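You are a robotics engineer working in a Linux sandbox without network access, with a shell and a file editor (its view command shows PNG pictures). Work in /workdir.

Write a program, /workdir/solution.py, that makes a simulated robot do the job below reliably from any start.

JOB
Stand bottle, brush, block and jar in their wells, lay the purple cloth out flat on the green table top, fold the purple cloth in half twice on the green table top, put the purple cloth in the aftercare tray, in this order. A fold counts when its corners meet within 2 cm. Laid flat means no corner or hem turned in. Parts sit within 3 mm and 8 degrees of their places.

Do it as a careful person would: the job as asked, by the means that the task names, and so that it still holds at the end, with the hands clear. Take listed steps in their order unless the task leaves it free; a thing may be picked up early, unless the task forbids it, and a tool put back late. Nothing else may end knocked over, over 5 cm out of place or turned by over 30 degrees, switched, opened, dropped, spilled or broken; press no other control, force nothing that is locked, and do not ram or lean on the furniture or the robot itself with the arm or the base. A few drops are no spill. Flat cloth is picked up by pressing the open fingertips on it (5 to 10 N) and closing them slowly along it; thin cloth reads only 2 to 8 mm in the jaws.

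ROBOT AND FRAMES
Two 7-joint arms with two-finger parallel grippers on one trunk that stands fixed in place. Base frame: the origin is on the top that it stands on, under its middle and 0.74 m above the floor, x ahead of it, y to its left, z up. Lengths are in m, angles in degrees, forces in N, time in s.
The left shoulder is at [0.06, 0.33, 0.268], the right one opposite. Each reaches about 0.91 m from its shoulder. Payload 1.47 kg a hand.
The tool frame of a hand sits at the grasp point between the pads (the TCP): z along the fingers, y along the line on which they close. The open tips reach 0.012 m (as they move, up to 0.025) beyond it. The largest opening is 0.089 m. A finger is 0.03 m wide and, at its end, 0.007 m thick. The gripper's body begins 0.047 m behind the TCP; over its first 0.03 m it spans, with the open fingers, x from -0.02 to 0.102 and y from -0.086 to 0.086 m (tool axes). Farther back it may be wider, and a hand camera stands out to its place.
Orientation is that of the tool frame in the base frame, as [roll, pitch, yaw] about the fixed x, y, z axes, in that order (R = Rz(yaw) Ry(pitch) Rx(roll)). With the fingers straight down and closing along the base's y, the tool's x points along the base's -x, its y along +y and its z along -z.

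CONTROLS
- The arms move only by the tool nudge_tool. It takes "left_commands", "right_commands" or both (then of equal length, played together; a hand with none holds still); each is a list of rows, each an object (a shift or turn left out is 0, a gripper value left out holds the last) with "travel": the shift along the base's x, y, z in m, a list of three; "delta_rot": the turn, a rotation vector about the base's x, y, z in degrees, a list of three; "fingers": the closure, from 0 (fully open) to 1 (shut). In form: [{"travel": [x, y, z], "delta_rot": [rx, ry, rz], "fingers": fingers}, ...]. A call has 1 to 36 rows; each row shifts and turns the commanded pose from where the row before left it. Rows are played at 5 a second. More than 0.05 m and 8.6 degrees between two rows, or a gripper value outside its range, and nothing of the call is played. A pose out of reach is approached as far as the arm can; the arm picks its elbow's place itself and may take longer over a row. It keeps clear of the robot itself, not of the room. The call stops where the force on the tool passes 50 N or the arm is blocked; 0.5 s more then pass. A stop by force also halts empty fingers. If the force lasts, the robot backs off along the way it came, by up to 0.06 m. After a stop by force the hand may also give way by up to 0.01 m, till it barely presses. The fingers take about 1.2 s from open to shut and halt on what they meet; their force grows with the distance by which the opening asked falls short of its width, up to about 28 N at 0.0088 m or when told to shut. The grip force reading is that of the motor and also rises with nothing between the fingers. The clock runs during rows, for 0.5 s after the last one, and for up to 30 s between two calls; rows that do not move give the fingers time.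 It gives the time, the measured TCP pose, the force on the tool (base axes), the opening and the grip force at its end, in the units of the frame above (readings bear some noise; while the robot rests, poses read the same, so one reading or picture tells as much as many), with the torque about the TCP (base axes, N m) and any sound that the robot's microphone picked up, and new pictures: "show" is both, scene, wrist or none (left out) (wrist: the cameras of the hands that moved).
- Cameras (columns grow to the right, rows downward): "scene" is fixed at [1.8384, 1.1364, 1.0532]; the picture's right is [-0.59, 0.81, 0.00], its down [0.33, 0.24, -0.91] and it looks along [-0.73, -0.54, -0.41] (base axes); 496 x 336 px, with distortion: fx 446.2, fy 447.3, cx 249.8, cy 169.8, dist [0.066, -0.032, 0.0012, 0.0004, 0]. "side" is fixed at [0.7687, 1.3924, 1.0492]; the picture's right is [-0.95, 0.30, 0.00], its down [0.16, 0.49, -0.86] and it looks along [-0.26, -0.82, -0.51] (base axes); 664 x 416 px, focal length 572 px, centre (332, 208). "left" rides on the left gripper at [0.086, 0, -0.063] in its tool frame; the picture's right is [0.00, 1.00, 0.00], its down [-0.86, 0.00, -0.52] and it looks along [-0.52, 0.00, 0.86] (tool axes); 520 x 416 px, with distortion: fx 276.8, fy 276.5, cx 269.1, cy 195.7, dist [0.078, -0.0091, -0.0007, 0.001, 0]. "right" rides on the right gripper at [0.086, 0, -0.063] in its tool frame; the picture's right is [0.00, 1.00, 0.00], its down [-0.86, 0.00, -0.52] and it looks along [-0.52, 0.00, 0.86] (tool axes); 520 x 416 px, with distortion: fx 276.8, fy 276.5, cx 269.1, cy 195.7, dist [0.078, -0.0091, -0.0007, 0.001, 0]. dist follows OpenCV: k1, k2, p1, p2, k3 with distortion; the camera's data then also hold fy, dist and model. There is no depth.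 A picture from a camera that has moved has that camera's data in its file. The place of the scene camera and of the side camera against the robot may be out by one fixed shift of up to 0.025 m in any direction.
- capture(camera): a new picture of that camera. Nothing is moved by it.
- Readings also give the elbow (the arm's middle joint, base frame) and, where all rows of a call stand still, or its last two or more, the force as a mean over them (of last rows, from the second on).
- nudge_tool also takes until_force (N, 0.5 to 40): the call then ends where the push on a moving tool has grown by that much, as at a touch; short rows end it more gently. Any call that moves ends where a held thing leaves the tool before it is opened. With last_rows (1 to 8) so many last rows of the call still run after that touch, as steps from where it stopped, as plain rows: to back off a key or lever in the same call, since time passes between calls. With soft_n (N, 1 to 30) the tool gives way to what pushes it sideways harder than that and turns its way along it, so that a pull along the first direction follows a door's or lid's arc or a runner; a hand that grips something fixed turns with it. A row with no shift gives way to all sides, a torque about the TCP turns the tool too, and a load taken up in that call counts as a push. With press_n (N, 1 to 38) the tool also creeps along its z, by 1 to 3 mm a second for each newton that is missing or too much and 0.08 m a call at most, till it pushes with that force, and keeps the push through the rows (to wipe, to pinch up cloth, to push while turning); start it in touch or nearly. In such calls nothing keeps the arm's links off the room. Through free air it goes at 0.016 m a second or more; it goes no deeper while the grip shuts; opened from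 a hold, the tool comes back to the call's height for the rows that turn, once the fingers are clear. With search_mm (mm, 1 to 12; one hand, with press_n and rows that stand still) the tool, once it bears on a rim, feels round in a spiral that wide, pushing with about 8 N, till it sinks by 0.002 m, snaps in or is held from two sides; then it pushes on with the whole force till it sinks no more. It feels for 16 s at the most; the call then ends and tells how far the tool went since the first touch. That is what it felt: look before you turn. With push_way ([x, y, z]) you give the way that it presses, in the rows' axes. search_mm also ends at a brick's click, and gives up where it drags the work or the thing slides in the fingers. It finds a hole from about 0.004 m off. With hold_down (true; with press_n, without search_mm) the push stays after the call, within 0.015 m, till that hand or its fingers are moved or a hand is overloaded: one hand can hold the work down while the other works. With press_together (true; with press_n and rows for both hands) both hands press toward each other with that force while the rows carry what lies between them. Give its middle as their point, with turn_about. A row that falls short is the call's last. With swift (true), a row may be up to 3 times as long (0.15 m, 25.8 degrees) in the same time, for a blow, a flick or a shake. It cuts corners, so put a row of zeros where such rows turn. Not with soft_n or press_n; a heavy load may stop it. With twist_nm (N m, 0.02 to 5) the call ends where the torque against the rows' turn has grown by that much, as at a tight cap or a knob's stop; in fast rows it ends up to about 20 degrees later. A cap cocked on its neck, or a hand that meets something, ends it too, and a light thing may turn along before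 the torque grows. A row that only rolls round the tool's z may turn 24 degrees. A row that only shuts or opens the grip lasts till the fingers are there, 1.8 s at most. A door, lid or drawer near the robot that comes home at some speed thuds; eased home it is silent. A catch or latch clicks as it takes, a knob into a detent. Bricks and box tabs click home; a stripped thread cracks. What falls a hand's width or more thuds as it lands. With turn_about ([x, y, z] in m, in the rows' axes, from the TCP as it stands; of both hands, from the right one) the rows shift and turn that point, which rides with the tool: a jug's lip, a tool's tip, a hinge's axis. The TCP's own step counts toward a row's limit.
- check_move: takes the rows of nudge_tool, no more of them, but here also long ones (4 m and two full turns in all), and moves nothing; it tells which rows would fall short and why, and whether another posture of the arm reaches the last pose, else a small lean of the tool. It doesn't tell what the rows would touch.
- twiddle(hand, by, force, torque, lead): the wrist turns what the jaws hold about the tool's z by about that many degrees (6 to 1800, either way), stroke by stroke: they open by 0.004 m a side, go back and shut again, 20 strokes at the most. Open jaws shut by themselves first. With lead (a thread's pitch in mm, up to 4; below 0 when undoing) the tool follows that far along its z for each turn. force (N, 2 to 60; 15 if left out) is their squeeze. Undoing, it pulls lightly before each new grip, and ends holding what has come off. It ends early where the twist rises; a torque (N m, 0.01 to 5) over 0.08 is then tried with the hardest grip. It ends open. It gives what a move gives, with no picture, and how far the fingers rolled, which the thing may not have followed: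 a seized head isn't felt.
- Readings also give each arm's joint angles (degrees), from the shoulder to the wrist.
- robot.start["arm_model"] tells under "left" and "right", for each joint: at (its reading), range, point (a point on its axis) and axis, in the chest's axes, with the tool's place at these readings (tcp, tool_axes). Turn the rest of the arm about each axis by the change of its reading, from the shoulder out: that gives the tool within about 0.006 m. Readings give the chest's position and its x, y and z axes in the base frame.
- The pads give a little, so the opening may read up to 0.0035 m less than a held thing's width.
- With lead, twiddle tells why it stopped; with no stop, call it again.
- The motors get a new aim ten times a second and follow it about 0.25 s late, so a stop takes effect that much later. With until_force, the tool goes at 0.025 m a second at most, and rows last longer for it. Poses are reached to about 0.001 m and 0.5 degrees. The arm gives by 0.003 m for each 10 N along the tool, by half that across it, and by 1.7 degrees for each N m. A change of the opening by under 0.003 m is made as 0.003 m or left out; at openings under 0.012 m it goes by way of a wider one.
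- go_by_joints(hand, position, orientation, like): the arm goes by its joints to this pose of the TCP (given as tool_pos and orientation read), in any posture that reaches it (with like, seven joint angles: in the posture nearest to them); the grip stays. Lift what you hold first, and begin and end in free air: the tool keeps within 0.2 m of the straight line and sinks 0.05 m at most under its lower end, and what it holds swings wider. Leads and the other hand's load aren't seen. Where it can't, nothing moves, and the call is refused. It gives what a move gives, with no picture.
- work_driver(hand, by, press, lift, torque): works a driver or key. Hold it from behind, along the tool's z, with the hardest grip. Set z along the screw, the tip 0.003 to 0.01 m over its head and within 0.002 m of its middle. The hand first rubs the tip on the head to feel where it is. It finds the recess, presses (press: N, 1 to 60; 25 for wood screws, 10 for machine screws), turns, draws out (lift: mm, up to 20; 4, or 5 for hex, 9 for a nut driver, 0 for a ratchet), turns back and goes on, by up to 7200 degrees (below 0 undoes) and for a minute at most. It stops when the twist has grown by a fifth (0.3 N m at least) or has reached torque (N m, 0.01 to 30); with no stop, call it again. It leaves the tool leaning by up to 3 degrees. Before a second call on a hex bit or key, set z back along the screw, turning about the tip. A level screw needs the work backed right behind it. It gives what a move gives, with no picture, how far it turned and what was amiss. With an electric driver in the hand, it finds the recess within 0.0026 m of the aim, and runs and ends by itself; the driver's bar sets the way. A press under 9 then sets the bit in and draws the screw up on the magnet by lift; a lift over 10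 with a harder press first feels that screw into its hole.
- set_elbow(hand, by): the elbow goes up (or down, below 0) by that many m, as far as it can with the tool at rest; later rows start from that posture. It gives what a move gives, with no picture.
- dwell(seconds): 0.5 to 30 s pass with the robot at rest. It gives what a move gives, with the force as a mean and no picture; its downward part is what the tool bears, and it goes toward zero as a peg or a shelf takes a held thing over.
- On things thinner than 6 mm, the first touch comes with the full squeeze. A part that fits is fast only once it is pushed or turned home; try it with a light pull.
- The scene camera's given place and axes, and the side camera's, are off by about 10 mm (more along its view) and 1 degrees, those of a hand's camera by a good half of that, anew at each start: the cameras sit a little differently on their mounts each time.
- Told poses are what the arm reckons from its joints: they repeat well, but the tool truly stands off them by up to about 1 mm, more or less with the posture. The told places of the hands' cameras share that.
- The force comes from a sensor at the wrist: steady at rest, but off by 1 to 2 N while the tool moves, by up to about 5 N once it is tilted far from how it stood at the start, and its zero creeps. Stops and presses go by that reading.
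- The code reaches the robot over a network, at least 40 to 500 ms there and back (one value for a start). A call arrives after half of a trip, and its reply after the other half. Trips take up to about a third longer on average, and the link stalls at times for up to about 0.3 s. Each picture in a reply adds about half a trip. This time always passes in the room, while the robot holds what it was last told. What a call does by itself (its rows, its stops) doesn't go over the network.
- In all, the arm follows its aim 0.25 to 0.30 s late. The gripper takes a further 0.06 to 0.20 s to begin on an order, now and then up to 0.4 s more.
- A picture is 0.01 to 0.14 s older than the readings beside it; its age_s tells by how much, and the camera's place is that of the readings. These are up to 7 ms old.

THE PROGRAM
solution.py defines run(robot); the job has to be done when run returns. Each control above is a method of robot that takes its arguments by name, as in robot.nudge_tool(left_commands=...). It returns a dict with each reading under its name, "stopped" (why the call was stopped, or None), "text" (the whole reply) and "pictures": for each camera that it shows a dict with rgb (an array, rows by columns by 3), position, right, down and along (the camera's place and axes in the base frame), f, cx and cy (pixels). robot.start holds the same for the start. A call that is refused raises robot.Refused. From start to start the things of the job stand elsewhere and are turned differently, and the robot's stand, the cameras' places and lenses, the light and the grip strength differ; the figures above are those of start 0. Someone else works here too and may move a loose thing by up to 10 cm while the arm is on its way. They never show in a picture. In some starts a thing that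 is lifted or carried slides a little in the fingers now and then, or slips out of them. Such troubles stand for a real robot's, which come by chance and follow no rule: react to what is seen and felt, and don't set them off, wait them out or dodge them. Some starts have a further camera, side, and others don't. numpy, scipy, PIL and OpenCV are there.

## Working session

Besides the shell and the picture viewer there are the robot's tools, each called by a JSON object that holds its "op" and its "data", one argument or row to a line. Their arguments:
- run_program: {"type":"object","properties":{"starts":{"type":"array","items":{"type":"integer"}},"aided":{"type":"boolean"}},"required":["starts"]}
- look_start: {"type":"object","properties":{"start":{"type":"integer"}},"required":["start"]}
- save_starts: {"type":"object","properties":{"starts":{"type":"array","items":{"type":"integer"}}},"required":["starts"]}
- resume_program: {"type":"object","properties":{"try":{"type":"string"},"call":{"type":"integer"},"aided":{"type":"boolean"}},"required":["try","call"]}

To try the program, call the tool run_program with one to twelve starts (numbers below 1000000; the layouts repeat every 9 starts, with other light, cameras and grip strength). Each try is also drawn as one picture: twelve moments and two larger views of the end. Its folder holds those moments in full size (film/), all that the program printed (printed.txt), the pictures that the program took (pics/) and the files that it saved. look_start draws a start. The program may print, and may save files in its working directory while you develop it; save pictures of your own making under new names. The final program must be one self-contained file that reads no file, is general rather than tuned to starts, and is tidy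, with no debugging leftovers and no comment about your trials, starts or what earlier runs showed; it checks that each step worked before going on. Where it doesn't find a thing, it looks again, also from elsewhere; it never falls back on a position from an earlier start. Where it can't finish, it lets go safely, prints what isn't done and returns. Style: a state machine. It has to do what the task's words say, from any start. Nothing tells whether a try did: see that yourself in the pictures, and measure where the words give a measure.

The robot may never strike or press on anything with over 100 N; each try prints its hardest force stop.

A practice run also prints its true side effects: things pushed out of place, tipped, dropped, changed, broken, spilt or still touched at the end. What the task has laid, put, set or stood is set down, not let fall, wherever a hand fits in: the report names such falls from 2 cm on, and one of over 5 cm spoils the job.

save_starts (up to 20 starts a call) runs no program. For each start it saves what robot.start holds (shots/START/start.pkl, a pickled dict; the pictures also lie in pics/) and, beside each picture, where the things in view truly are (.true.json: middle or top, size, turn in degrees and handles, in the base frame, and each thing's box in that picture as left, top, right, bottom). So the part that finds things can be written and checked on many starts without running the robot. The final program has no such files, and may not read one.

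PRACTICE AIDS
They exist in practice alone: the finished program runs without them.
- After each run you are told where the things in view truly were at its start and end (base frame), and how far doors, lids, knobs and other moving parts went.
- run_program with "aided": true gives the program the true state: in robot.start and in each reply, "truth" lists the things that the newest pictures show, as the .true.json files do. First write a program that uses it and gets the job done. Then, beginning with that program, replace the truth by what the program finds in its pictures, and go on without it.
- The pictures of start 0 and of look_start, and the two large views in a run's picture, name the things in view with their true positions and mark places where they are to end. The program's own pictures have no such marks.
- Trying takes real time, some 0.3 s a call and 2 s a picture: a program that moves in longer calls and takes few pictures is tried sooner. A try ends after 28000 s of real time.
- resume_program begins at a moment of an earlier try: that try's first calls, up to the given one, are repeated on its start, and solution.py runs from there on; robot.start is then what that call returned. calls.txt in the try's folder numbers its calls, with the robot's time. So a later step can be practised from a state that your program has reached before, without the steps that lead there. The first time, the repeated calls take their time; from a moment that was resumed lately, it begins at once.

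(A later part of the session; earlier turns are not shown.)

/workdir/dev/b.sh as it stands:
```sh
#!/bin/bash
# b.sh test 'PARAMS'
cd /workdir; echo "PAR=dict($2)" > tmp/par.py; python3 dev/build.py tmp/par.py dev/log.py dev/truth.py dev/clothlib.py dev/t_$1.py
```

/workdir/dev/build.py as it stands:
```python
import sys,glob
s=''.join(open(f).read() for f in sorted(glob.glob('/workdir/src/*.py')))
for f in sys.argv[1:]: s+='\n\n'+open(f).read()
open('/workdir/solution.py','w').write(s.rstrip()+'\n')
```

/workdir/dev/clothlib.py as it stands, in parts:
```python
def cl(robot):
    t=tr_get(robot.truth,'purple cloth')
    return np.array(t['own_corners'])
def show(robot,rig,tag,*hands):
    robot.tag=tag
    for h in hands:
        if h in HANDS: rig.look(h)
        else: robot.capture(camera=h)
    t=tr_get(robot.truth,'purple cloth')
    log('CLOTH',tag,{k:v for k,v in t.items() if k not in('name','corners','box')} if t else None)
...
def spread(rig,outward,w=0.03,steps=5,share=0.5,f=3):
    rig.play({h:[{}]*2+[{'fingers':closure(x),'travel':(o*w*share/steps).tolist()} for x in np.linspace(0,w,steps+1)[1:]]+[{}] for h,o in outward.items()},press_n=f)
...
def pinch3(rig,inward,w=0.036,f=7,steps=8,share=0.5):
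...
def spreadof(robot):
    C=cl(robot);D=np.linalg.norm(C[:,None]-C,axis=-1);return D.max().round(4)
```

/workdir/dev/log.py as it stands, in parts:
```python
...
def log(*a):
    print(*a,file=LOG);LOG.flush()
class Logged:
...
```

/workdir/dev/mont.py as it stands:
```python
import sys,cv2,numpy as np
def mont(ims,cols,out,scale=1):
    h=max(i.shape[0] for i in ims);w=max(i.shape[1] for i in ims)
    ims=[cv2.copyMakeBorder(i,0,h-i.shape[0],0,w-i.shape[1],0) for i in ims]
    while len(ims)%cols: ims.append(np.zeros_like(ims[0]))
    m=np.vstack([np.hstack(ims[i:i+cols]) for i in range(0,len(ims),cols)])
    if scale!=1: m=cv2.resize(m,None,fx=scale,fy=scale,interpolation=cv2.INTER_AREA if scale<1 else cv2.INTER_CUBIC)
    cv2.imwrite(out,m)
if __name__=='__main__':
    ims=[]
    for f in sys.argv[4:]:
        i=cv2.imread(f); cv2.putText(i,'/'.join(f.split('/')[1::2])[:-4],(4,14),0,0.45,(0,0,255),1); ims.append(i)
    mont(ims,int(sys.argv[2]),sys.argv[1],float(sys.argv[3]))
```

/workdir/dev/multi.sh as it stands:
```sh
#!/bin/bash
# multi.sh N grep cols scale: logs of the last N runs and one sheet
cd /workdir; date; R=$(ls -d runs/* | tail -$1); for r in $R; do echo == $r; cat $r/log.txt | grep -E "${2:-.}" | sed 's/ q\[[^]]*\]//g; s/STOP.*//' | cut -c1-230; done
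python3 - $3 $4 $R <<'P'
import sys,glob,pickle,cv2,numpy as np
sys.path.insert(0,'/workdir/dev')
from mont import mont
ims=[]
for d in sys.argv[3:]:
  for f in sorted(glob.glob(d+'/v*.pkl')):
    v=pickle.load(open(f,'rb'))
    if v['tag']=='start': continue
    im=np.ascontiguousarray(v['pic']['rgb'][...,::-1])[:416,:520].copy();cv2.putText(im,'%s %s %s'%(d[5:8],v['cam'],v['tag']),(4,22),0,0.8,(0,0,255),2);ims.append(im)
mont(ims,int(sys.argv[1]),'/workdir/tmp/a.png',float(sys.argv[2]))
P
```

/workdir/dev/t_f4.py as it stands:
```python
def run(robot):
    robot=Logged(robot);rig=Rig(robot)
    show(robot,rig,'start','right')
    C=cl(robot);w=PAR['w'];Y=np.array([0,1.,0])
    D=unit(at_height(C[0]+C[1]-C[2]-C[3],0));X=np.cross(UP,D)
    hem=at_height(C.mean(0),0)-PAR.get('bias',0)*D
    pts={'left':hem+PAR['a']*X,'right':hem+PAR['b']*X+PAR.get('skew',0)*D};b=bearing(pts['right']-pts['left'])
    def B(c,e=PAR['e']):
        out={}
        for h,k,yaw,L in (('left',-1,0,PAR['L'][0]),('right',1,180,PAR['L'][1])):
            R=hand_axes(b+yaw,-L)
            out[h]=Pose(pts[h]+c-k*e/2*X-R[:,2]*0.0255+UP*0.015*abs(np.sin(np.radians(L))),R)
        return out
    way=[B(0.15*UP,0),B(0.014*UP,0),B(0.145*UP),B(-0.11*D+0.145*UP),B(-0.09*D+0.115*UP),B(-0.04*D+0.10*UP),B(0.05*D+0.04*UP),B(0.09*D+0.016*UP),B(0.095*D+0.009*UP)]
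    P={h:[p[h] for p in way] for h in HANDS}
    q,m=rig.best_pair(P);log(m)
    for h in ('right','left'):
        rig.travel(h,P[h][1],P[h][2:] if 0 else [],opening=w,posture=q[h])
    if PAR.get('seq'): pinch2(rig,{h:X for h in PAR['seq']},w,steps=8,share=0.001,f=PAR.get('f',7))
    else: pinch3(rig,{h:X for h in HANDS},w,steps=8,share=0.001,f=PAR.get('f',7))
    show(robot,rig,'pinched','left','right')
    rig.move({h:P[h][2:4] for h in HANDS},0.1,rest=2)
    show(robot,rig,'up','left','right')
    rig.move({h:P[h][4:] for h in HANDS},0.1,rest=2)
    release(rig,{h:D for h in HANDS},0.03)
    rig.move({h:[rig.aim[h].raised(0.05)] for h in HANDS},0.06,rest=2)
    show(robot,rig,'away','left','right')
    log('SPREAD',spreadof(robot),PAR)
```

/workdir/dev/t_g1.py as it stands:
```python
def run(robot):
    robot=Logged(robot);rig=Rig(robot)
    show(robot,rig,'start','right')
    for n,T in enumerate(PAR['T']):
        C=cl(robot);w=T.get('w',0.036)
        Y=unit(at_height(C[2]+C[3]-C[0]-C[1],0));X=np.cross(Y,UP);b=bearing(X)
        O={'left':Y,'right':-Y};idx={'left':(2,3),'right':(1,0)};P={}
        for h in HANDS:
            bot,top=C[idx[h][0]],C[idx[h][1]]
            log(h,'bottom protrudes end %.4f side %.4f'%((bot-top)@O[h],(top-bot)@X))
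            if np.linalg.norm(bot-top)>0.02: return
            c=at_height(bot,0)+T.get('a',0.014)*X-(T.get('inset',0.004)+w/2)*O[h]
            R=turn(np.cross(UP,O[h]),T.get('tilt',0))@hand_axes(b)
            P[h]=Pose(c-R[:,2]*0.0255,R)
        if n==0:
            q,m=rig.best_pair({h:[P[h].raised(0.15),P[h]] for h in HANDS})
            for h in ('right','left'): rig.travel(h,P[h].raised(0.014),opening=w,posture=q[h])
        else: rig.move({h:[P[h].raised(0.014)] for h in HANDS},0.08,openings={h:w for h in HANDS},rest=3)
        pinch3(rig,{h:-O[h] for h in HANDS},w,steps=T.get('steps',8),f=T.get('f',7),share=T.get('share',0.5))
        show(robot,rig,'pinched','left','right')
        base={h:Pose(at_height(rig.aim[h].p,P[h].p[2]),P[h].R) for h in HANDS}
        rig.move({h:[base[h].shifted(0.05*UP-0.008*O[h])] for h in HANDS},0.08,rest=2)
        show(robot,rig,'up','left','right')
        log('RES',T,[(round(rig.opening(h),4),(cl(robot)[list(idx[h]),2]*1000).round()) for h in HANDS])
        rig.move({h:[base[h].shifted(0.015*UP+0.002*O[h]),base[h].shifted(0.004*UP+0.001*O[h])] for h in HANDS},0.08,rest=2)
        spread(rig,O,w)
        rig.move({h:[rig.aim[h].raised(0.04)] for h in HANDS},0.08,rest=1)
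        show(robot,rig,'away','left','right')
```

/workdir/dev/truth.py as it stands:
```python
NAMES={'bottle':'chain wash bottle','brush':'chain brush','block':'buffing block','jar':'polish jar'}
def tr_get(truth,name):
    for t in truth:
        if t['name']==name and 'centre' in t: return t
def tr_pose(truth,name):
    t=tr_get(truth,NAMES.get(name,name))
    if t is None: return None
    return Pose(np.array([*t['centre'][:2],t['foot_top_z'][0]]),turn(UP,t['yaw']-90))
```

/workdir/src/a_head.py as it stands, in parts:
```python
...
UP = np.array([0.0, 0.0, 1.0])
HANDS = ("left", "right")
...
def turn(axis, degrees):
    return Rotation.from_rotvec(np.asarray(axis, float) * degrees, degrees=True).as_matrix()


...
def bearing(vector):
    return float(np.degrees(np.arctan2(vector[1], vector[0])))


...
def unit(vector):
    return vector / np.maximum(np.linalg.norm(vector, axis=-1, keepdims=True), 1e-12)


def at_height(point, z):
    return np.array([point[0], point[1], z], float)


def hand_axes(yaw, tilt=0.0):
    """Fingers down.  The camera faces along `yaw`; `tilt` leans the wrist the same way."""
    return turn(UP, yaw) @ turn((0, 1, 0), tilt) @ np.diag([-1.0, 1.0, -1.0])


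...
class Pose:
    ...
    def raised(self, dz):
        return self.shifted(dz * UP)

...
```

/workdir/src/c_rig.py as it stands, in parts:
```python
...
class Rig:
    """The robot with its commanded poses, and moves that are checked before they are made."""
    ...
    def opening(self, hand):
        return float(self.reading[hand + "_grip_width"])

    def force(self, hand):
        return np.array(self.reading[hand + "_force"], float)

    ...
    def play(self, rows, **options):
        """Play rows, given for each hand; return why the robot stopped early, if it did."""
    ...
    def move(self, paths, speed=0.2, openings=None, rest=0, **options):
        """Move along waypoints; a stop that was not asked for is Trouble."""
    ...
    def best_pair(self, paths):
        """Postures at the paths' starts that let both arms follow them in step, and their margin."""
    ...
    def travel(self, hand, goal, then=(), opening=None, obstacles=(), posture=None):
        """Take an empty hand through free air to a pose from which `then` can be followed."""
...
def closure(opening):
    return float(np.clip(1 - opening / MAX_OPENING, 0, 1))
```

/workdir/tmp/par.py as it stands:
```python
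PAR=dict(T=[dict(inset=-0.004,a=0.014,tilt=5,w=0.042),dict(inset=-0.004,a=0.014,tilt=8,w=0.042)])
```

View /workdir/tmp/a.png

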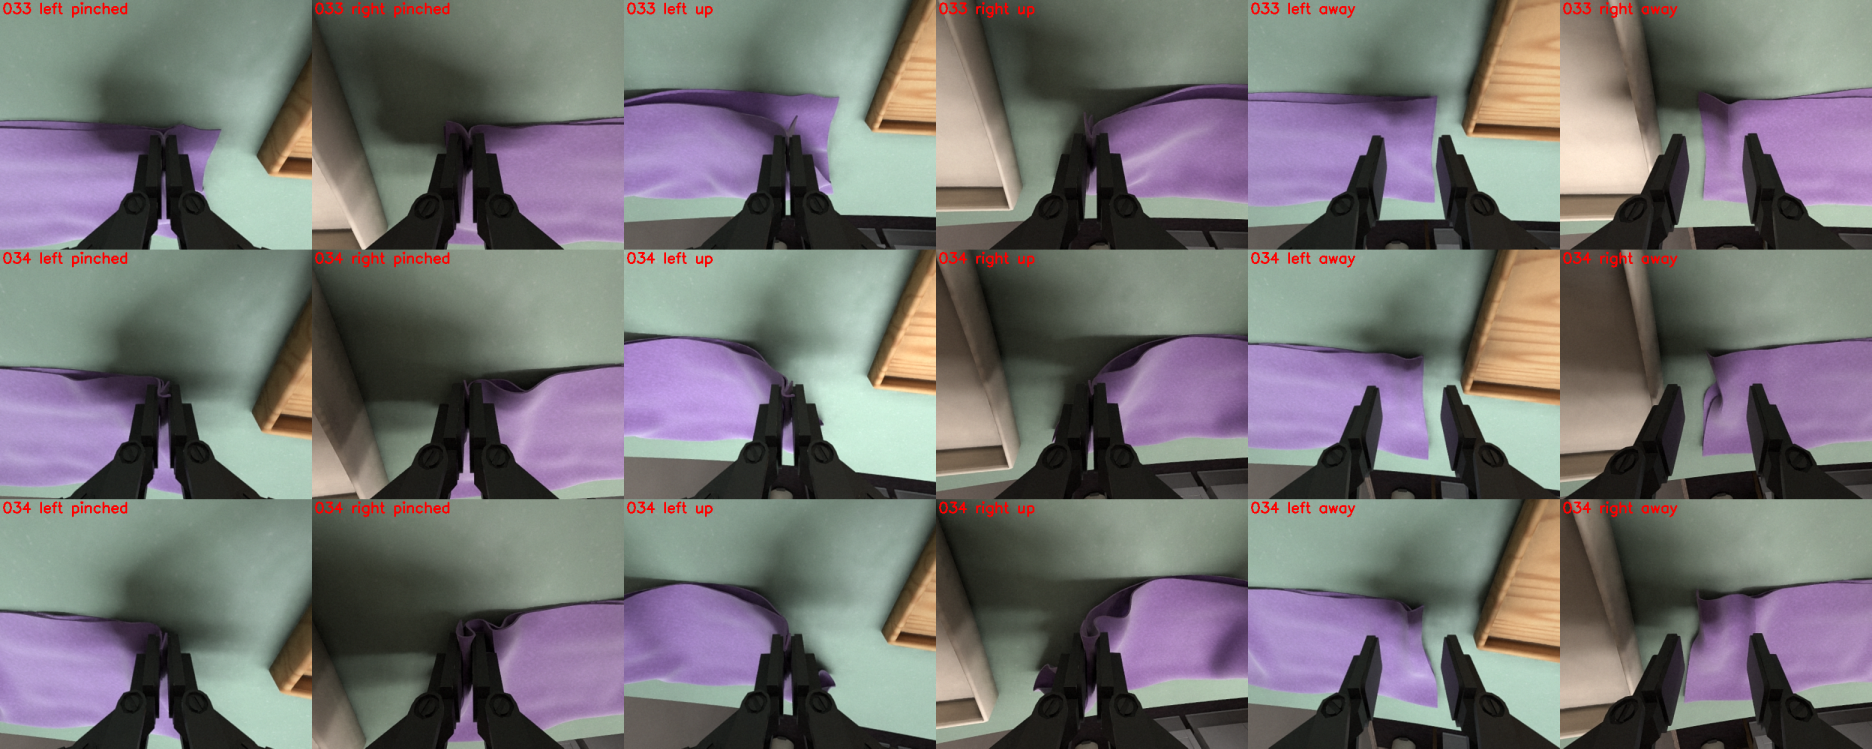

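```bash
cd /workdir && cat >> dev/clothlib.py <<'E'
def pinch4(rig,inward,W,f=7,steps=8,share=0.5):
    f0={h:rig.force(h) for h in inward}
    for hand in inward:
        rig.move({hand:[rig.aim[hand].raised(-0.06)]},0.025,until_force=5)
    for _ in range(8):
        rig.play({h:[{}]*3 for h in inward},press_n=f)
        if all((rig.force(h)-f0[h])[2]>0.65*f for h in inward): break
    rig.play({h:[{'fingers':closure(x),'travel':(inward[h]*W[h]*share/steps).tolist()} for x in np.linspace(W[h],0,steps+1)[1:]]+[{}] for h in inward},press_n=f)
    rig.move({h:[rig.aim[h].raised(0.006)] for h in inward},0.05)
E
cat > dev/t_f5.py <<'E'
def run(robot):
    robot=Logged(robot);rig=Rig(robot)
    show(robot,rig,'start','right')
    C=cl(robot);W={'left':PAR.get('wl',0.043),'right':PAR.get('wr',0.036)};depth=PAR.get('depth',0.039)
    O=unit(at_height(C[2]+C[3]-C[0]-C[1],0));X=np.cross(O,UP)
    cor=at_height(C[2],0)-depth*O
    pts={'left':cor+PAR['a']*X,'right':cor+PAR['b']*X};b=bearing(X)
    def B(c,e=PAR['e'],roll=0,w=0):
        out={}
        for h,k,yaw,L,t in (('left',-1,0,PAR['L'][0],PAR.get('tilt',6)),('right',1,180,PAR['L'][1],PAR.get('tiltr',0))):
            R=turn(X,-roll-t)@hand_axes(b+yaw,-L)
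            out[h]=Pose(pts[h]+c+w*W[h]/2*O-k*e/2*X-R[:,2]*0.0255+UP*0.015*abs(np.sin(np.radians(L))),R)
        return out
    way=[B(0.15*UP,0,w=1),B(0.014*UP,0,w=1),B(-0.01*O+0.05*UP),B(-0.10*O+0.2*UP),B(-0.08*O+0.275*UP),B(0.03*O+0.275*UP),B(0.0*O+0.245*UP),B(-0.05*O+0.225*UP),B(-0.13*O+0.17*UP),B(-0.18*O+0.115*UP),B(-0.06*O+0.01*UP)]
    P={h:[p[h] for p in way] for h in HANDS}
    q,m=rig.best_pair(P);log(m)
    for h in ('right','left'):
        rig.travel(h,P[h][1],opening=W[h],posture=q[h])
    pinch4(rig,{h:-O for h in HANDS},W,steps=8,f=PAR.get('f',7))
    show(robot,rig,'pinched','left','right')
    rig.move({h:P[h][2:6] for h in HANDS},0.1,rest=2)
    show(robot,rig,'up','left','right')
    rig.move({h:P[h][6:10] for h in HANDS},0.1,rest=2)
    show(robot,rig,'half','left','right')
    F=cl(robot);free=at_height((F[0]+F[1])/2,0)
    g=free-at_height(C[2],0)+PAR.get('over',0.002)*O;log('goal',g)
    way=[B(g-0.05*O+0.085*UP),B(g-0.012*O+0.04*UP),B(g+0.002*O+0.02*UP),B(g+0.008*UP)]
    rig.move({h:[p[h] for p in way] for h in HANDS},0.08,rest=2)
    show(robot,rig,'down','left','right')
    spread(rig,{h:O for h in HANDS},0.04)
    rig.move({h:[rig.aim[h].raised(0.03)] for h in HANDS},0.06,rest=2)
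    show(robot,rig,'away','left','right')
    log('SPREAD',spreadof(robot),PAR)
    way=[B(g+0.036*O+0.03*UP,roll=-3),B(g+0.036*O+0.018*UP,roll=-3),B(g+0.043*O+0.006*UP,roll=-3),B(g+0.043*O+0.04*UP,roll=-3)]
    rig.move({h:[p[h] for p in way] for h in HANDS},0.05,rest=2)
    show(robot,rig,'patted','left','right')
    log('SPREAD',spreadof(robot),PAR)
E
dev/b.sh f5 "a=0.009,b=0.114,L=(0,16),e=0.001"
```

```text
(no output)
```

{"op": "resume_program", "data": {
  "try": "022_start0",
  "call": 161,
  "aided": true
}}

```text
start 0: the program ran to its end; ended at 355 s after 27 calls; force stops 0; side effects: none; picture: runs/035_start0/film.png
truly, at the start (base frame, m): aftercare tray middle [0.339, -0.394, 0.014], turned 86.0 degrees; chain wash bottle middle [0.187, -0.213, 0.04], turned 103.0 degrees; chain brush middle [0.267, -0.153, 0.038], turned 98.0 degrees; buffing block middle [0.357, -0.254, 0.03], turned 100.0 degrees; polish jar middle [0.466, -0.193, 0.021], turned 91.0 degrees; purple cloth middle [0.341, 0.232, 0.013], its own corners [[0.457, 0.168, 0.001], [0.467, 0.328, 0.003], [0.196, 0.3, 0.001], [0.206, 0.143, 0.007]], 62% lying open; green table top top [0.185, -0.072, 0.0], turned -90.0 degrees; aftercare tray top [0.371, -0.396, 0.004], turned -94.0 degrees; wooden tray middle [0.228, 0.145, 0.009], turned 85.0 degrees
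truly, at the end (base frame, m): aftercare tray middle [0.338, -0.395, 0.014], turned 85.0 degrees; chain wash bottle middle [0.241, -0.455, 0.044], turned 57.0 degrees; polish jar middle [0.252, -0.327, 0.025], turned 91.0 degrees; purple cloth middle [0.443, -0.118, 0.009], its own corners [[0.371, -0.06, 0.001], [0.391, -0.041, 0.001], [0.384, -0.076, 0.003], [0.381, -0.051, 0.002]], 25% lying open; green table top top [0.185, -0.072, 0.0], turned -90.0 degrees; aftercare tray top [0.37, -0.398, 0.004], turned -95.0 degrees; wooden tray middle [0.228, 0.145, 0.009], turned 85.0 degrees
```

```bash
cd /workdir && dev/multi.sh 1 "CLOTH|SPREAD|^0|l p.* r p|goal" 4 0.8
```

```text
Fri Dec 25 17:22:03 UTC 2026
== runs/035_start0
CLOTH start {'centre': [0.418, -0.132, 0.002], 'top_z': 0.014, 'own_corners': [[0.351, -0.272, 0.002], [0.355, -0.274, 0.001], [0.358, 0.007, 0.001], [0.353, 0.003, 0.008]], 'lies_open': 0.51}
0.031115677285762512
  #7 327s nudge {'press_n': 7} l p[0.3676, -0.0085, 0.0268] F[-2.9, 2.0, 7.2] w0.0437 r p[0.4786, -0.0149, 0.029] F[0.1, -1.2, 7.0] w0.0368  
  #8 330s nudge {'press_n': 7} l p[0.369, -0.0306, 0.0273] F[0.4, 1.5, 5.8] w0.0060 r p[0.4783, -0.0307, 0.0296] F[-0.2, 1.4, 7.1] w0.0064  
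  #9 331s nudge  l p[0.3673, -0.0301, 0.0304] F[0.2, 0.1, 0.0] w0.0055 r p[0.4767, -0.0327, 0.031] F[-0.5, -0.6, 0.1] w0.0032  
CLOTH pinched {'centre': [0.419, -0.137, 0.003], 'top_z': 0.019, 'own_corners': [[0.354, -0.273, 0.002], [0.358, -0.275, 0.001], [0.357, -0.031, 0.004], [0.352, -0.03, 0.008]], 'lies_open': 0.46}
  #12 337s nudge  l p[0.3677, 0.0011, 0.3003] F[0.5, 0.0, 0.1] w0.0055 r p[0.4786, -0.0032, 0.3038] F[-0.5, -0.6, 0.1] w0.0032  
CLOTH up {'centre': [0.427, -0.002, 0.169], 'top_z': 0.29, 'own_corners': [[0.378, 0.01, 0.028], [0.385, 0.013, 0.02], [0.358, 0.0, 0.274], [0.353, 0.001, 0.278]], 'lies_open': 0.07}
  #15 342s nudge  l p[0.3662, -0.2091, 0.1409] F[0.5, 0.1, 0.2] w0.0055 r p[0.4774, -0.2131, 0.1441] F[-1.2, 0.6, 0.0] w0.0032  
CLOTH half {'centre': [0.429, -0.164, 0.043], 'top_z': 0.13, 'own_corners': [[0.374, -0.053, 0.001], [0.396, -0.035, 0.001], [0.356, -0.21, 0.114], [0.351, -0.209, 0.118]], 'lies_open': 0.31}
goal [ 0.02701798 -0.04900008  0.        ]
  #18 346s nudge  l p[0.3949, -0.077, 0.0335] F[1.8, 0.2, 0.2] w0.0055 r p[0.5065, -0.0818, 0.038] F[-1.5, -0.4, 3.2] w0.0032  
CLOTH down {'centre': [0.443, -0.119, 0.009], 'top_z': 0.036, 'own_corners': [[0.372, -0.06, 0.001], [0.392, -0.042, 0.001], [0.385, -0.078, 0.006], [0.38, -0.077, 0.011]], 'lies_open': 0.25}
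  #21 349s nudge {'press_n': 3} l p[0.3947, -0.0587, 0.0276] F[-0.3, 0.1, 1.4] w0.0405 r p[0.506, -0.0621, 0.0366] F[0.1, -0.2, 0.2] w0.0405  
  #22 351s nudge  l p[0.395, -0.0579, 0.0567] F[-0.4, 0.0, -0.2] w0.0405 r p[0.506, -0.062, 0.067] F[-0.1, 0.0, 0.0] w0.0405  
CLOTH away {'centre': [0.443, -0.118, 0.009], 'top_z': 0.035, 'own_corners': [[0.371, -0.06, 0.001], [0.391, -0.041, 0.001], [0.384, -0.074, 0.003], [0.38, -0.057, 0.007]], 'lies_open': 0.25}
SPREAD 0.0338 {'a': 0.009, 'b': 0.114, 'L': (0, 16), 'e': 0.001}
  #25 354s nudge  l p[0.3942, -0.0373, 0.0655] F[-0.7, 0.2, -0.1] w0.0405 r p[0.5053, -0.0406, 0.0682] F[0.0, -0.1, -0.1] w0.0405  
CLOTH patted {'centre': [0.443, -0.118, 0.009], 'top_z': 0.034, 'own_corners': [[0.371, -0.06, 0.001], [0.391, -0.041, 0.001], [0.384, -0.076, 0.003], [0.381, -0.051, 0.002]], 'lies_open': 0.25}
SPREAD 0.0357 {'a': 0.009, 'b': 0.114, 'L': (0, 16), 'e': 0.001}
```

View /workdir/tmp/a.png

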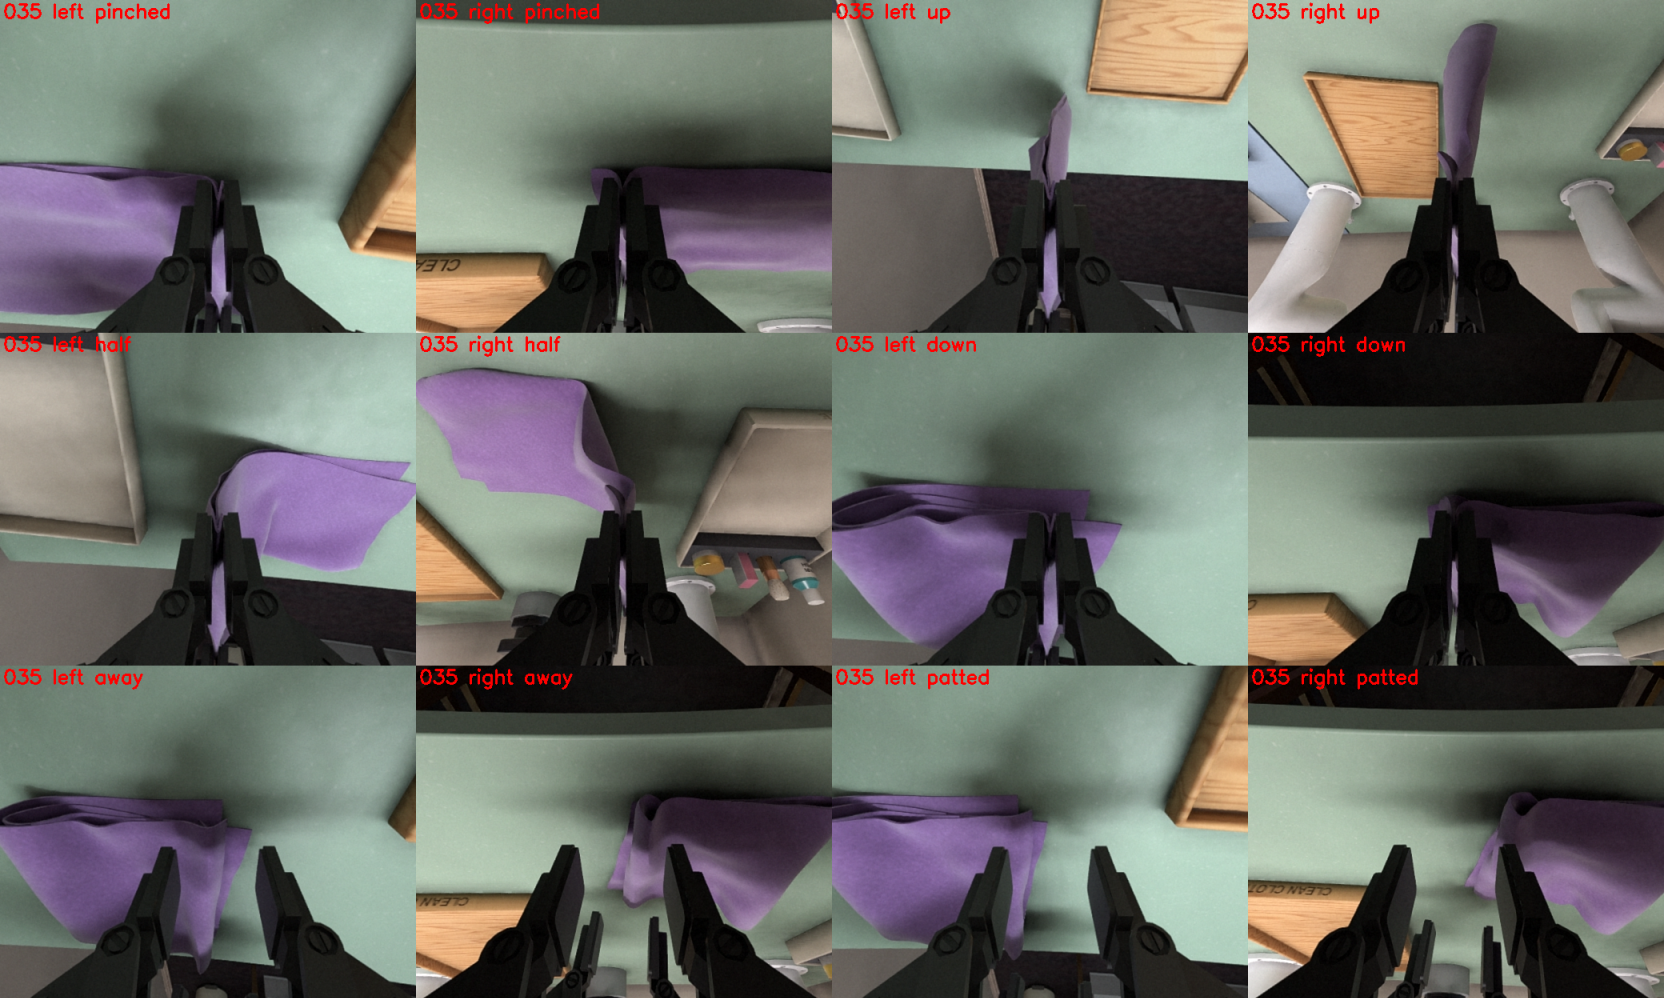

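```bash
cd /workdir && dev/b.sh g1 "T=[dict(inset=0.007,a=0.016,f=18),dict(inset=0.007,a=0.016,f=18),dict(inset=0.007,a=0.016,f=18)]"; sed -i 's/>0.02: return/>0.03: return/' dev/t_g1.py solution.py
```

```text
(no output)
```

{"op": "resume_program", "data": {
  "try": "022_start0",
  "call": 161,
  "aided": true
}}

```text
start 0: the program ran to its end; ended at 383 s after 51 calls; force stops 0; side effects: none; picture: runs/036_start0/film.png
truly, at the start (base frame, m): aftercare tray middle [0.339, -0.394, 0.014], turned 86.0 degrees; chain wash bottle middle [0.187, -0.213, 0.04], turned 103.0 degrees; chain brush middle [0.267, -0.153, 0.038], turned 98.0 degrees; buffing block middle [0.357, -0.254, 0.03], turned 100.0 degrees; polish jar middle [0.466, -0.193, 0.021], turned 91.0 degrees; purple cloth middle [0.341, 0.232, 0.013], its own corners [[0.457, 0.168, 0.001], [0.467, 0.328, 0.003], [0.196, 0.3, 0.001], [0.206, 0.143, 0.007]], 62% lying open; green table top top [0.185, -0.072, 0.0], turned -90.0 degrees; aftercare tray top [0.371, -0.396, 0.004], turned -94.0 degrees; wooden tray middle [0.228, 0.145, 0.009], turned 85.0 degrees
truly, at the end (base frame, m): aftercare tray middle [0.338, -0.395, 0.014], turned 85.0 degrees; chain wash bottle middle [0.241, -0.455, 0.044], turned 57.0 degrees; purple cloth middle [0.411, -0.136, 0.004], its own corners [[0.337, -0.262, 0.001], [0.365, -0.248, 0.001], [0.354, -0.01, 0.001], [0.356, -0.003, 0.004]], 48% lying open; green table top top [0.185, -0.072, 0.0], turned -90.0 degrees; aftercare tray top [0.37, -0.398, 0.004], turned -95.0 degrees; wooden tray middle [0.228, 0.145, 0.009], turned 85.0 degrees
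```

```bash
cd /workdir && dev/b.sh g1 "T=[dict(inset=0.007,a=0.016,f=3),dict(inset=0.007,a=0.016,f=3),dict(inset=0.007,a=0.016,f=3)]"
```

```text
(no output)
```

{"op": "resume_program", "data": {
  "try": "022_start0",
  "call": 161,
  "aided": true
}}

```text
start 0: the program ran to its end; ended at 382 s after 51 calls; force stops 0; side effects: none; picture: runs/037_start0/film.png
truly, at the start (base frame, m): aftercare tray middle [0.339, -0.394, 0.014], turned 86.0 degrees; chain wash bottle middle [0.187, -0.213, 0.04], turned 103.0 degrees; chain brush middle [0.267, -0.153, 0.038], turned 98.0 degrees; buffing block middle [0.357, -0.254, 0.03], turned 100.0 degrees; polish jar middle [0.466, -0.193, 0.021], turned 91.0 degrees; purple cloth middle [0.341, 0.232, 0.013], its own corners [[0.457, 0.168, 0.001], [0.467, 0.328, 0.003], [0.196, 0.3, 0.001], [0.206, 0.143, 0.007]], 62% lying open; green table top top [0.185, -0.072, 0.0], turned -90.0 degrees; aftercare tray top [0.371, -0.396, 0.004], turned -94.0 degrees; wooden tray middle [0.228, 0.145, 0.009], turned 85.0 degrees
truly, at the end (base frame, m): aftercare tray middle [0.338, -0.395, 0.014], turned 85.0 degrees; chain wash bottle middle [0.241, -0.455, 0.044], turned 57.0 degrees; purple cloth middle [0.415, -0.138, 0.003], its own corners [[0.338, -0.274, 0.005], [0.349, -0.273, 0.001], [0.364, -0.011, 0.001], [0.355, -0.007, 0.003]], 49% lying open; green table top top [0.185, -0.072, 0.0], turned -90.0 degrees; aftercare tray top [0.37, -0.398, 0.004], turned -95.0 degrees; wooden tray middle [0.228, 0.145, 0.009], turned 85.0 degrees
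```

```bash
cd /workdir && dev/multi.sh 2 "CLOTH [pa]|RES|protr|press_n': 1" 6 0.5
```

```text
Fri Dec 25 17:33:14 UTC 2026
== runs/036_start0
left bottom protrudes end 0.0040 side -0.0050
right bottom protrudes end 0.0020 side -0.0040
  #7 330s nudge {'press_n': 18} l p[0.3764, -0.0204, 0.0272] F[-2.5, 2.0, 16.2] w0.0368 r p[0.374, -0.2487, 0.0266] F[-2.8, -1.3, 17.2] w0.0375  
  #8 332s nudge {'press_n': 18} l p[0.3784, -0.0365, 0.028] F[-0.1, 3.9, 17.9] w0.0064 r p[0.3761, -0.2317, 0.0275] F[0.8, -3.3, 14.5] w0.0069  
CLOTH pinched {'centre': [0.416, -0.133, 0.004], 'top_z': 0.017, 'own_corners': [[0.358, -0.238, 0.001], [0.362, -0.24, 0.001], [0.365, -0.025, 0.001], [0.36, -0.025, 0.002]], 'lies_open': 0.43}
RES {'inset': 0.007, 'a': 0.016, 'f': 18} [(0.0028, array([21., 37.])), (0.0064, array([33., 44.]))]
CLOTH away {'centre': [0.414, -0.133, 0.003], 'top_z': 0.016, 'own_corners': [[0.342, -0.271, 0.002], [0.349, -0.271, 0.001], [0.351, -0.016, 0.001], [0.353, -0.006, 0.002]], 'lies_open': 0.51}
left bottom protrudes end -0.0100 side 0.0017
right bottom protrudes end -0.0002 side -0.0070
  #23 350s nudge {'press_n': 18} l p[0.3682, -0.0452, 0.0274] F[-3.0, 2.4, 18.0] w0.0368 r p[0.368, -0.2449, 0.0267] F[-3.0, -0.7, 17.7] w0.0375  
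  #24 352s nudge {'press_n': 18} l p[0.3696, -0.0615, 0.0281] F[-0.6, 4.3, 19.1] w0.0064 r p[0.3704, -0.2276, 0.0275] F[-0.3, -3.9, 17.0] w0.0069  
CLOTH pinched {'centre': [0.412, -0.136, 0.005], 'top_z': 0.028, 'own_corners': [[0.343, -0.239, 0.001], [0.351, -0.239, 0.001], [0.355, -0.049, 0.001], [0.355, -0.042, 0.002]], 'lies_open': 0.42}
RES {'inset': 0.007, 'a': 0.016, 'f': 18} [(0.0023, array([20., 27.])), (0.0064, array([33., 40.]))]
CLOTH away {'centre': [0.412, -0.136, 0.004], 'top_z': 0.02, 'own_corners': [[0.34, -0.265, 0.001], [0.367, -0.26, 0.001], [0.355, -0.013, 0.001], [0.353, -0.002, 0.004]], 'lies_open': 0.49}
left bottom protrudes end -0.0110 side -0.0020
right bottom protrudes end -0.0051 side -0.0270
  #39 370s nudge {'press_n': 18} l p[0.3727, -0.0412, 0.0272] F[-2.8, 2.2, 17.9] w0.0368 r p[0.3849, -0.2346, 0.0263] F[-2.3, -1.5, 17.9] w0.0373  
  #40 372s nudge {'press_n': 18} l p[0.3743, -0.0583, 0.0279] F[-1.2, 3.9, 19.1] w0.0076 r p[0.3868, -0.218, 0.0274] F[-0.4, -4.4, 19.2] w0.0103  
CLOTH pinched {'centre': [0.413, -0.136, 0.005], 'top_z': 0.025, 'own_corners': [[0.342, -0.237, 0.001], [0.368, -0.229, 0.0], [0.36, -0.045, 0.001], [0.359, -0.037, 0.005]], 'lies_open': 0.41}
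RES {'inset': 0.007, 'a': 0.016, 'f': 18} [(0.0048, array([32., 30.])), (0.0099, array([32., 39.]))]
CLOTH away {'centre': [0.411, -0.136, 0.004], 'top_z': 0.019, 'own_corners': [[0.337, -0.262, 0.001], [0.365, -0.248, 0.001], [0.354, -0.01, 0.001], [0.356, -0.003, 0.004]], 'lies_open': 0.48}
== runs/037_start0
left bottom protrudes end 0.0040 side -0.0050
right bottom protrudes end 0.0020 side -0.0040
CLOTH pinched {'centre': [0.416, -0.134, 0.004], 'top_z': 0.02, 'own_corners': [[0.347, -0.245, 0.007], [0.365, -0.267, 0.001], [0.356, -0.022, 0.001], [0.353, -0.021, 0.002]], 'lies_open': 0.46}
RES {'inset': 0.007, 'a': 0.016, 'f': 3} [(0.006, array([32., 36.])), (0.0023, array([21., 43.]))]
CLOTH away {'centre': [0.416, -0.133, 0.003], 'top_z': 0.013, 'own_corners': [[0.343, -0.273, 0.001], [0.356, -0.274, 0.001], [0.359, 0.002, 0.001], [0.352, 0.003, 0.003]], 'lies_open': 0.51}
left bottom protrudes end -0.0008 side -0.0070
right bottom protrudes end 0.0007 side -0.0130
CLOTH pinched {'centre': [0.417, -0.136, 0.005], 'top_z': 0.023, 'own_corners': [[0.342, -0.245, 0.001], [0.356, -0.245, 0.001], [0.358, -0.027, 0.001], [0.352, -0.025, 0.002]], 'lies_open': 0.45}
RES {'inset': 0.007, 'a': 0.016, 'f': 3} [(0.0069, array([31., 37.])), (0.006, array([36., 39.]))]
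CLOTH away {'centre': [0.415, -0.137, 0.004], 'top_z': 0.026, 'own_corners': [[0.341, -0.274, 0.002], [0.353, -0.273, 0.001], [0.364, 0.001, 0.001], [0.354, 0.0, 0.003]], 'lies_open': 0.5}
left bottom protrudes end 0.0014 side -0.0099
right bottom protrudes end -0.0015 side -0.0119
CLOTH pinched {'centre': [0.416, -0.136, 0.005], 'top_z': 0.025, 'own_corners': [[0.345, -0.233, 0.016], [0.352, -0.245, 0.001], [0.364, -0.029, 0.001], [0.357, -0.025, 0.002]], 'lies_open': 0.45}
RES {'inset': 0.007, 'a': 0.016, 'f': 3} [(0.0064, array([35., 36.])), (0.0069, array([32., 59.]))]
CLOTH away {'centre': [0.415, -0.138, 0.003], 'top_z': 0.021, 'own_corners': [[0.338, -0.274, 0.005], [0.349, -0.273, 0.001], [0.364, -0.011, 0.001], [0.355, -0.007, 0.003]], 'lies_open': 0.49}
```

```bash
cd /workdir && python3 - <<'E'
s=open('dev/clothlib.py').read()
s=s.replace("def pinch4(rig,inward,W,f=7,steps=8,share=0.5):","def pinch4(rig,inward,W,f=7,steps=8,share=0.5,end=0):")
s=s.replace("for x in np.linspace(W[h],0,steps+1)[1:]]+[{}] for h in inward},press_n=f)\n    rig.move({h:[rig.aim[h].raised(0.006)] for h in inward},0.05)","for x in np.linspace(W[h],end,steps+1)[1:]]+[{}] for h in inward},press_n=f)\n    rig.move({h:[rig.aim[h].raised(0.006+0.0002*f)] for h in inward},0.05)\n    log('GRIP',[(rig.opening(h),rig.reading[h+'_grip_force']) for h in inward])")
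open('dev/clothlib.py','w').write(s)
s=open('dev/t_f4.py').read()
s=s.replace("else: pinch3(rig,{h:X for h in HANDS},w,steps=8,share=0.001,f=PAR.get('f',7))","else: pinch4(rig,{h:X for h in HANDS},{h:w for h in HANDS},steps=8,share=0.001,f=PAR.get('f',7),end=PAR.get('end',0))")
open('dev/t_f4.py','w').write(s)
E
dev/b.sh f4 "w=0.038,a=0.014,b=0.119,L=(0,16),e=0.0,f=14,end=0.005"
```

```text
(no output)
```

{"op": "resume_program", "data": {
  "try": "022_start0",
  "call": 161,
  "aided": true
}}

```text
start 0: the program ran to its end; ended at 352 s after 20 calls; force stops 0; side effects: none; picture: runs/038_start0/film.png
truly, at the start (base frame, m): aftercare tray middle [0.339, -0.394, 0.014], turned 86.0 degrees; chain wash bottle middle [0.187, -0.213, 0.04], turned 103.0 degrees; chain brush middle [0.267, -0.153, 0.038], turned 98.0 degrees; buffing block middle [0.357, -0.254, 0.03], turned 100.0 degrees; polish jar middle [0.466, -0.193, 0.021], turned 91.0 degrees; purple cloth middle [0.341, 0.232, 0.013], its own corners [[0.457, 0.168, 0.001], [0.467, 0.328, 0.003], [0.196, 0.3, 0.001], [0.206, 0.143, 0.007]], 62% lying open; green table top top [0.185, -0.072, 0.0], turned -90.0 degrees; aftercare tray top [0.371, -0.396, 0.004], turned -94.0 degrees; wooden tray middle [0.228, 0.145, 0.009], turned 85.0 degrees
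truly, at the end (base frame, m): aftercare tray middle [0.338, -0.395, 0.014], turned 85.0 degrees; chain wash bottle middle [0.241, -0.455, 0.044], turned 57.0 degrees; chain brush middle [0.245, -0.412, 0.042], turned 78.0 degrees; buffing block middle [0.247, -0.375, 0.034], turned 86.0 degrees; polish jar middle [0.252, -0.327, 0.025], turned 91.0 degrees; purple cloth middle [0.432, -0.17, 0.008], its own corners [[0.352, -0.113, 0.001], [0.406, -0.124, 0.001], [0.433, -0.074, 0.001], [0.369, -0.104, 0.002]], 30% lying open; green table top top [0.185, -0.072, 0.0], turned -90.0 degrees; aftercare tray top [0.37, -0.398, 0.004], turned -95.0 degrees; wooden tray middle [0.228, 0.145, 0.009], turned 85.0 degrees
```

```bash
cd /workdir && dev/b.sh f4 "w=0.038,a=0.010,b=0.123,L=(0,10),e=0.0,f=14,end=0.004"
```

```text
(no output)
```

{"op": "resume_program", "data": {
  "try": "022_start0",
  "call": 161,
  "aided": true
}}

```text
start 0: the program crashed; ended at 316 s after 2 calls; force stops 0; side effects: none; picture: runs/039_start0/film.png
truly, at the start (base frame, m): aftercare tray middle [0.339, -0.394, 0.014], turned 86.0 degrees; chain wash bottle middle [0.187, -0.213, 0.04], turned 103.0 degrees; chain brush middle [0.267, -0.153, 0.038], turned 98.0 degrees; buffing block middle [0.357, -0.254, 0.03], turned 100.0 degrees; polish jar middle [0.466, -0.193, 0.021], turned 91.0 degrees; purple cloth middle [0.341, 0.232, 0.013], its own corners [[0.457, 0.168, 0.001], [0.467, 0.328, 0.003], [0.196, 0.3, 0.001], [0.206, 0.143, 0.007]], 62% lying open; green table top top [0.185, -0.072, 0.0], turned -90.0 degrees; aftercare tray top [0.371, -0.396, 0.004], turned -94.0 degrees; wooden tray middle [0.228, 0.145, 0.009], turned 85.0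 degrees
truly, at the end (base frame, m): aftercare tray middle [0.338, -0.395, 0.014], turned 85.0 degrees; polish jar middle [0.252, -0.327, 0.025], turned 91.0 degrees; purple cloth middle [0.418, -0.132, 0.002], its own corners [[0.351, -0.272, 0.002], [0.355, -0.274, 0.001], [0.358, 0.007, 0.001], [0.353, 0.003, 0.008]], 51% lying open; green table top top [0.185, -0.072, 0.0], turned -90.0 degrees; aftercare tray top [0.37, -0.398, 0.004], turned -95.0 degrees; wooden tray middle [0.228, 0.145, 0.009], turned 85.0 degrees; battery pack middle [0.27, 0.468, 0.025], turned 90.0 degrees; red lead middle [0.385, 0.538, 0.003]; yellow lead middle [0.465, 0.538, 0.003]; lens stand middle [0.269, 0.57, 0.055], turned 90.0 degrees
Traceback (most recent call last):
  File "solution.py", line 796, in run
    rig.travel(h,P[h][1],P[h][2:] if 0 else [],opening=w,posture=q[h])
    ~~~~~~~~~~^^^^^^^^^^^^^^^^^^^^^^^^^^^^^^^^^^^^^^^^^^^^^^^^^^^^^^^^
  File "solution.py", line 414, in travel
    raise Trouble(f"the {hand} arm has no clear posture there")
<run_path>.Trouble: the left arm has no clear posture there
```

```bash
cd /workdir && dev/b.sh f4 "w=0.076,a=0.012,b=0.121,L=(3,10),e=0.0,f=14,end=0.0"
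```

```text
(no output)
```

{"op": "resume_program", "data": {
  "try": "022_start0",
  "call": 161,
  "aided": true
}}

```text
start 0: the program crashed; ended at 316 s after 2 calls; force stops 0; side effects: none; picture: runs/040_start0/film.png
truly, at the start (base frame, m): aftercare tray middle [0.339, -0.394, 0.014], turned 86.0 degrees; chain wash bottle middle [0.187, -0.213, 0.04], turned 103.0 degrees; chain brush middle [0.267, -0.153, 0.038], turned 98.0 degrees; buffing block middle [0.357, -0.254, 0.03], turned 100.0 degrees; polish jar middle [0.466, -0.193, 0.021], turned 91.0 degrees; purple cloth middle [0.341, 0.232, 0.013], its own corners [[0.457, 0.168, 0.001], [0.467, 0.328, 0.003], [0.196, 0.3, 0.001], [0.206, 0.143, 0.007]], 62% lying open; green table top top [0.185, -0.072, 0.0], turned -90.0 degrees; aftercare tray top [0.371, -0.396, 0.004], turned -94.0 degrees; wooden tray middle [0.228, 0.145, 0.009], turned 85.0 degrees
truly, at the end (base frame, m): aftercare tray middle [0.338, -0.395, 0.014], turned 85.0 degrees; purple cloth middle [0.418, -0.132, 0.002], its own corners [[0.351, -0.272, 0.002], [0.355, -0.274, 0.001], [0.358, 0.007, 0.001], [0.353, 0.003, 0.008]], 51% lying open; green table top top [0.185, -0.072, 0.0], turned -90.0 degrees; aftercare tray top [0.37, -0.398, 0.004], turned -95.0 degrees; wooden tray middle [0.228, 0.145, 0.009], turned 85.0 degrees; battery pack middle [0.27, 0.468, 0.025], turned 90.0 degrees; red lead middle [0.385, 0.538, 0.003]; yellow lead middle [0.465, 0.538, 0.003]; lens stand middle [0.269, 0.57, 0.055], turned 90.0 degrees
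Traceback (most recent call last):
  File "solution.py", line 796, in run
    rig.travel(h,P[h][1],P[h][2:] if 0 else [],opening=w,posture=q[h])
    ~~~~~~~~~~^^^^^^^^^^^^^^^^^^^^^^^^^^^^^^^^^^^^^^^^^^^^^^^^^^^^^^^^
  File "solution.py", line 414, in travel
    raise Trouble(f"the {hand} arm has no clear posture there")
<run_path>.Trouble: the left arm has no clear posture there
```

```bash
cd /workdir && dev/multi.sh 3 "CLOTH [pua]|SPREAD|^0|GRIP" 6 0.6
```

```text
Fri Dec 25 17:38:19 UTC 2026
== runs/038_start0
0.026816230133957016
GRIP [(0.0039, 0.2), (0.0037, 4.9)]
CLOTH pinched {'centre': [0.417, -0.135, 0.003], 'top_z': 0.023, 'own_corners': [[0.346, -0.255, 0.002], [0.352, -0.265, 0.001], [0.359, -0.01, 0.001], [0.354, -0.015, 0.008]], 'lies_open': 0.45}
CLOTH up {'centre': [0.432, -0.025, 0.08], 'top_z': 0.163, 'own_corners': [[0.354, -0.03, 0.019], [0.407, -0.057, 0.001], [0.422, 0.006, 0.001], [0.369, -0.008, 0.019]], 'lies_open': 0.1}
CLOTH away {'centre': [0.432, -0.17, 0.008], 'top_z': 0.029, 'own_corners': [[0.352, -0.113, 0.001], [0.406, -0.124, 0.001], [0.433, -0.074, 0.001], [0.369, -0.104, 0.002]], 'lies_open': 0.3}
SPREAD 0.0899 {'w': 0.038, 'a': 0.014, 'b': 0.119, 'L': (0, 16), 'e': 0.0, 'f': 14, 'end': 0.005}
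== runs/039_start0
0.008265762286601579
== runs/040_start0
0.015801350492762996
```

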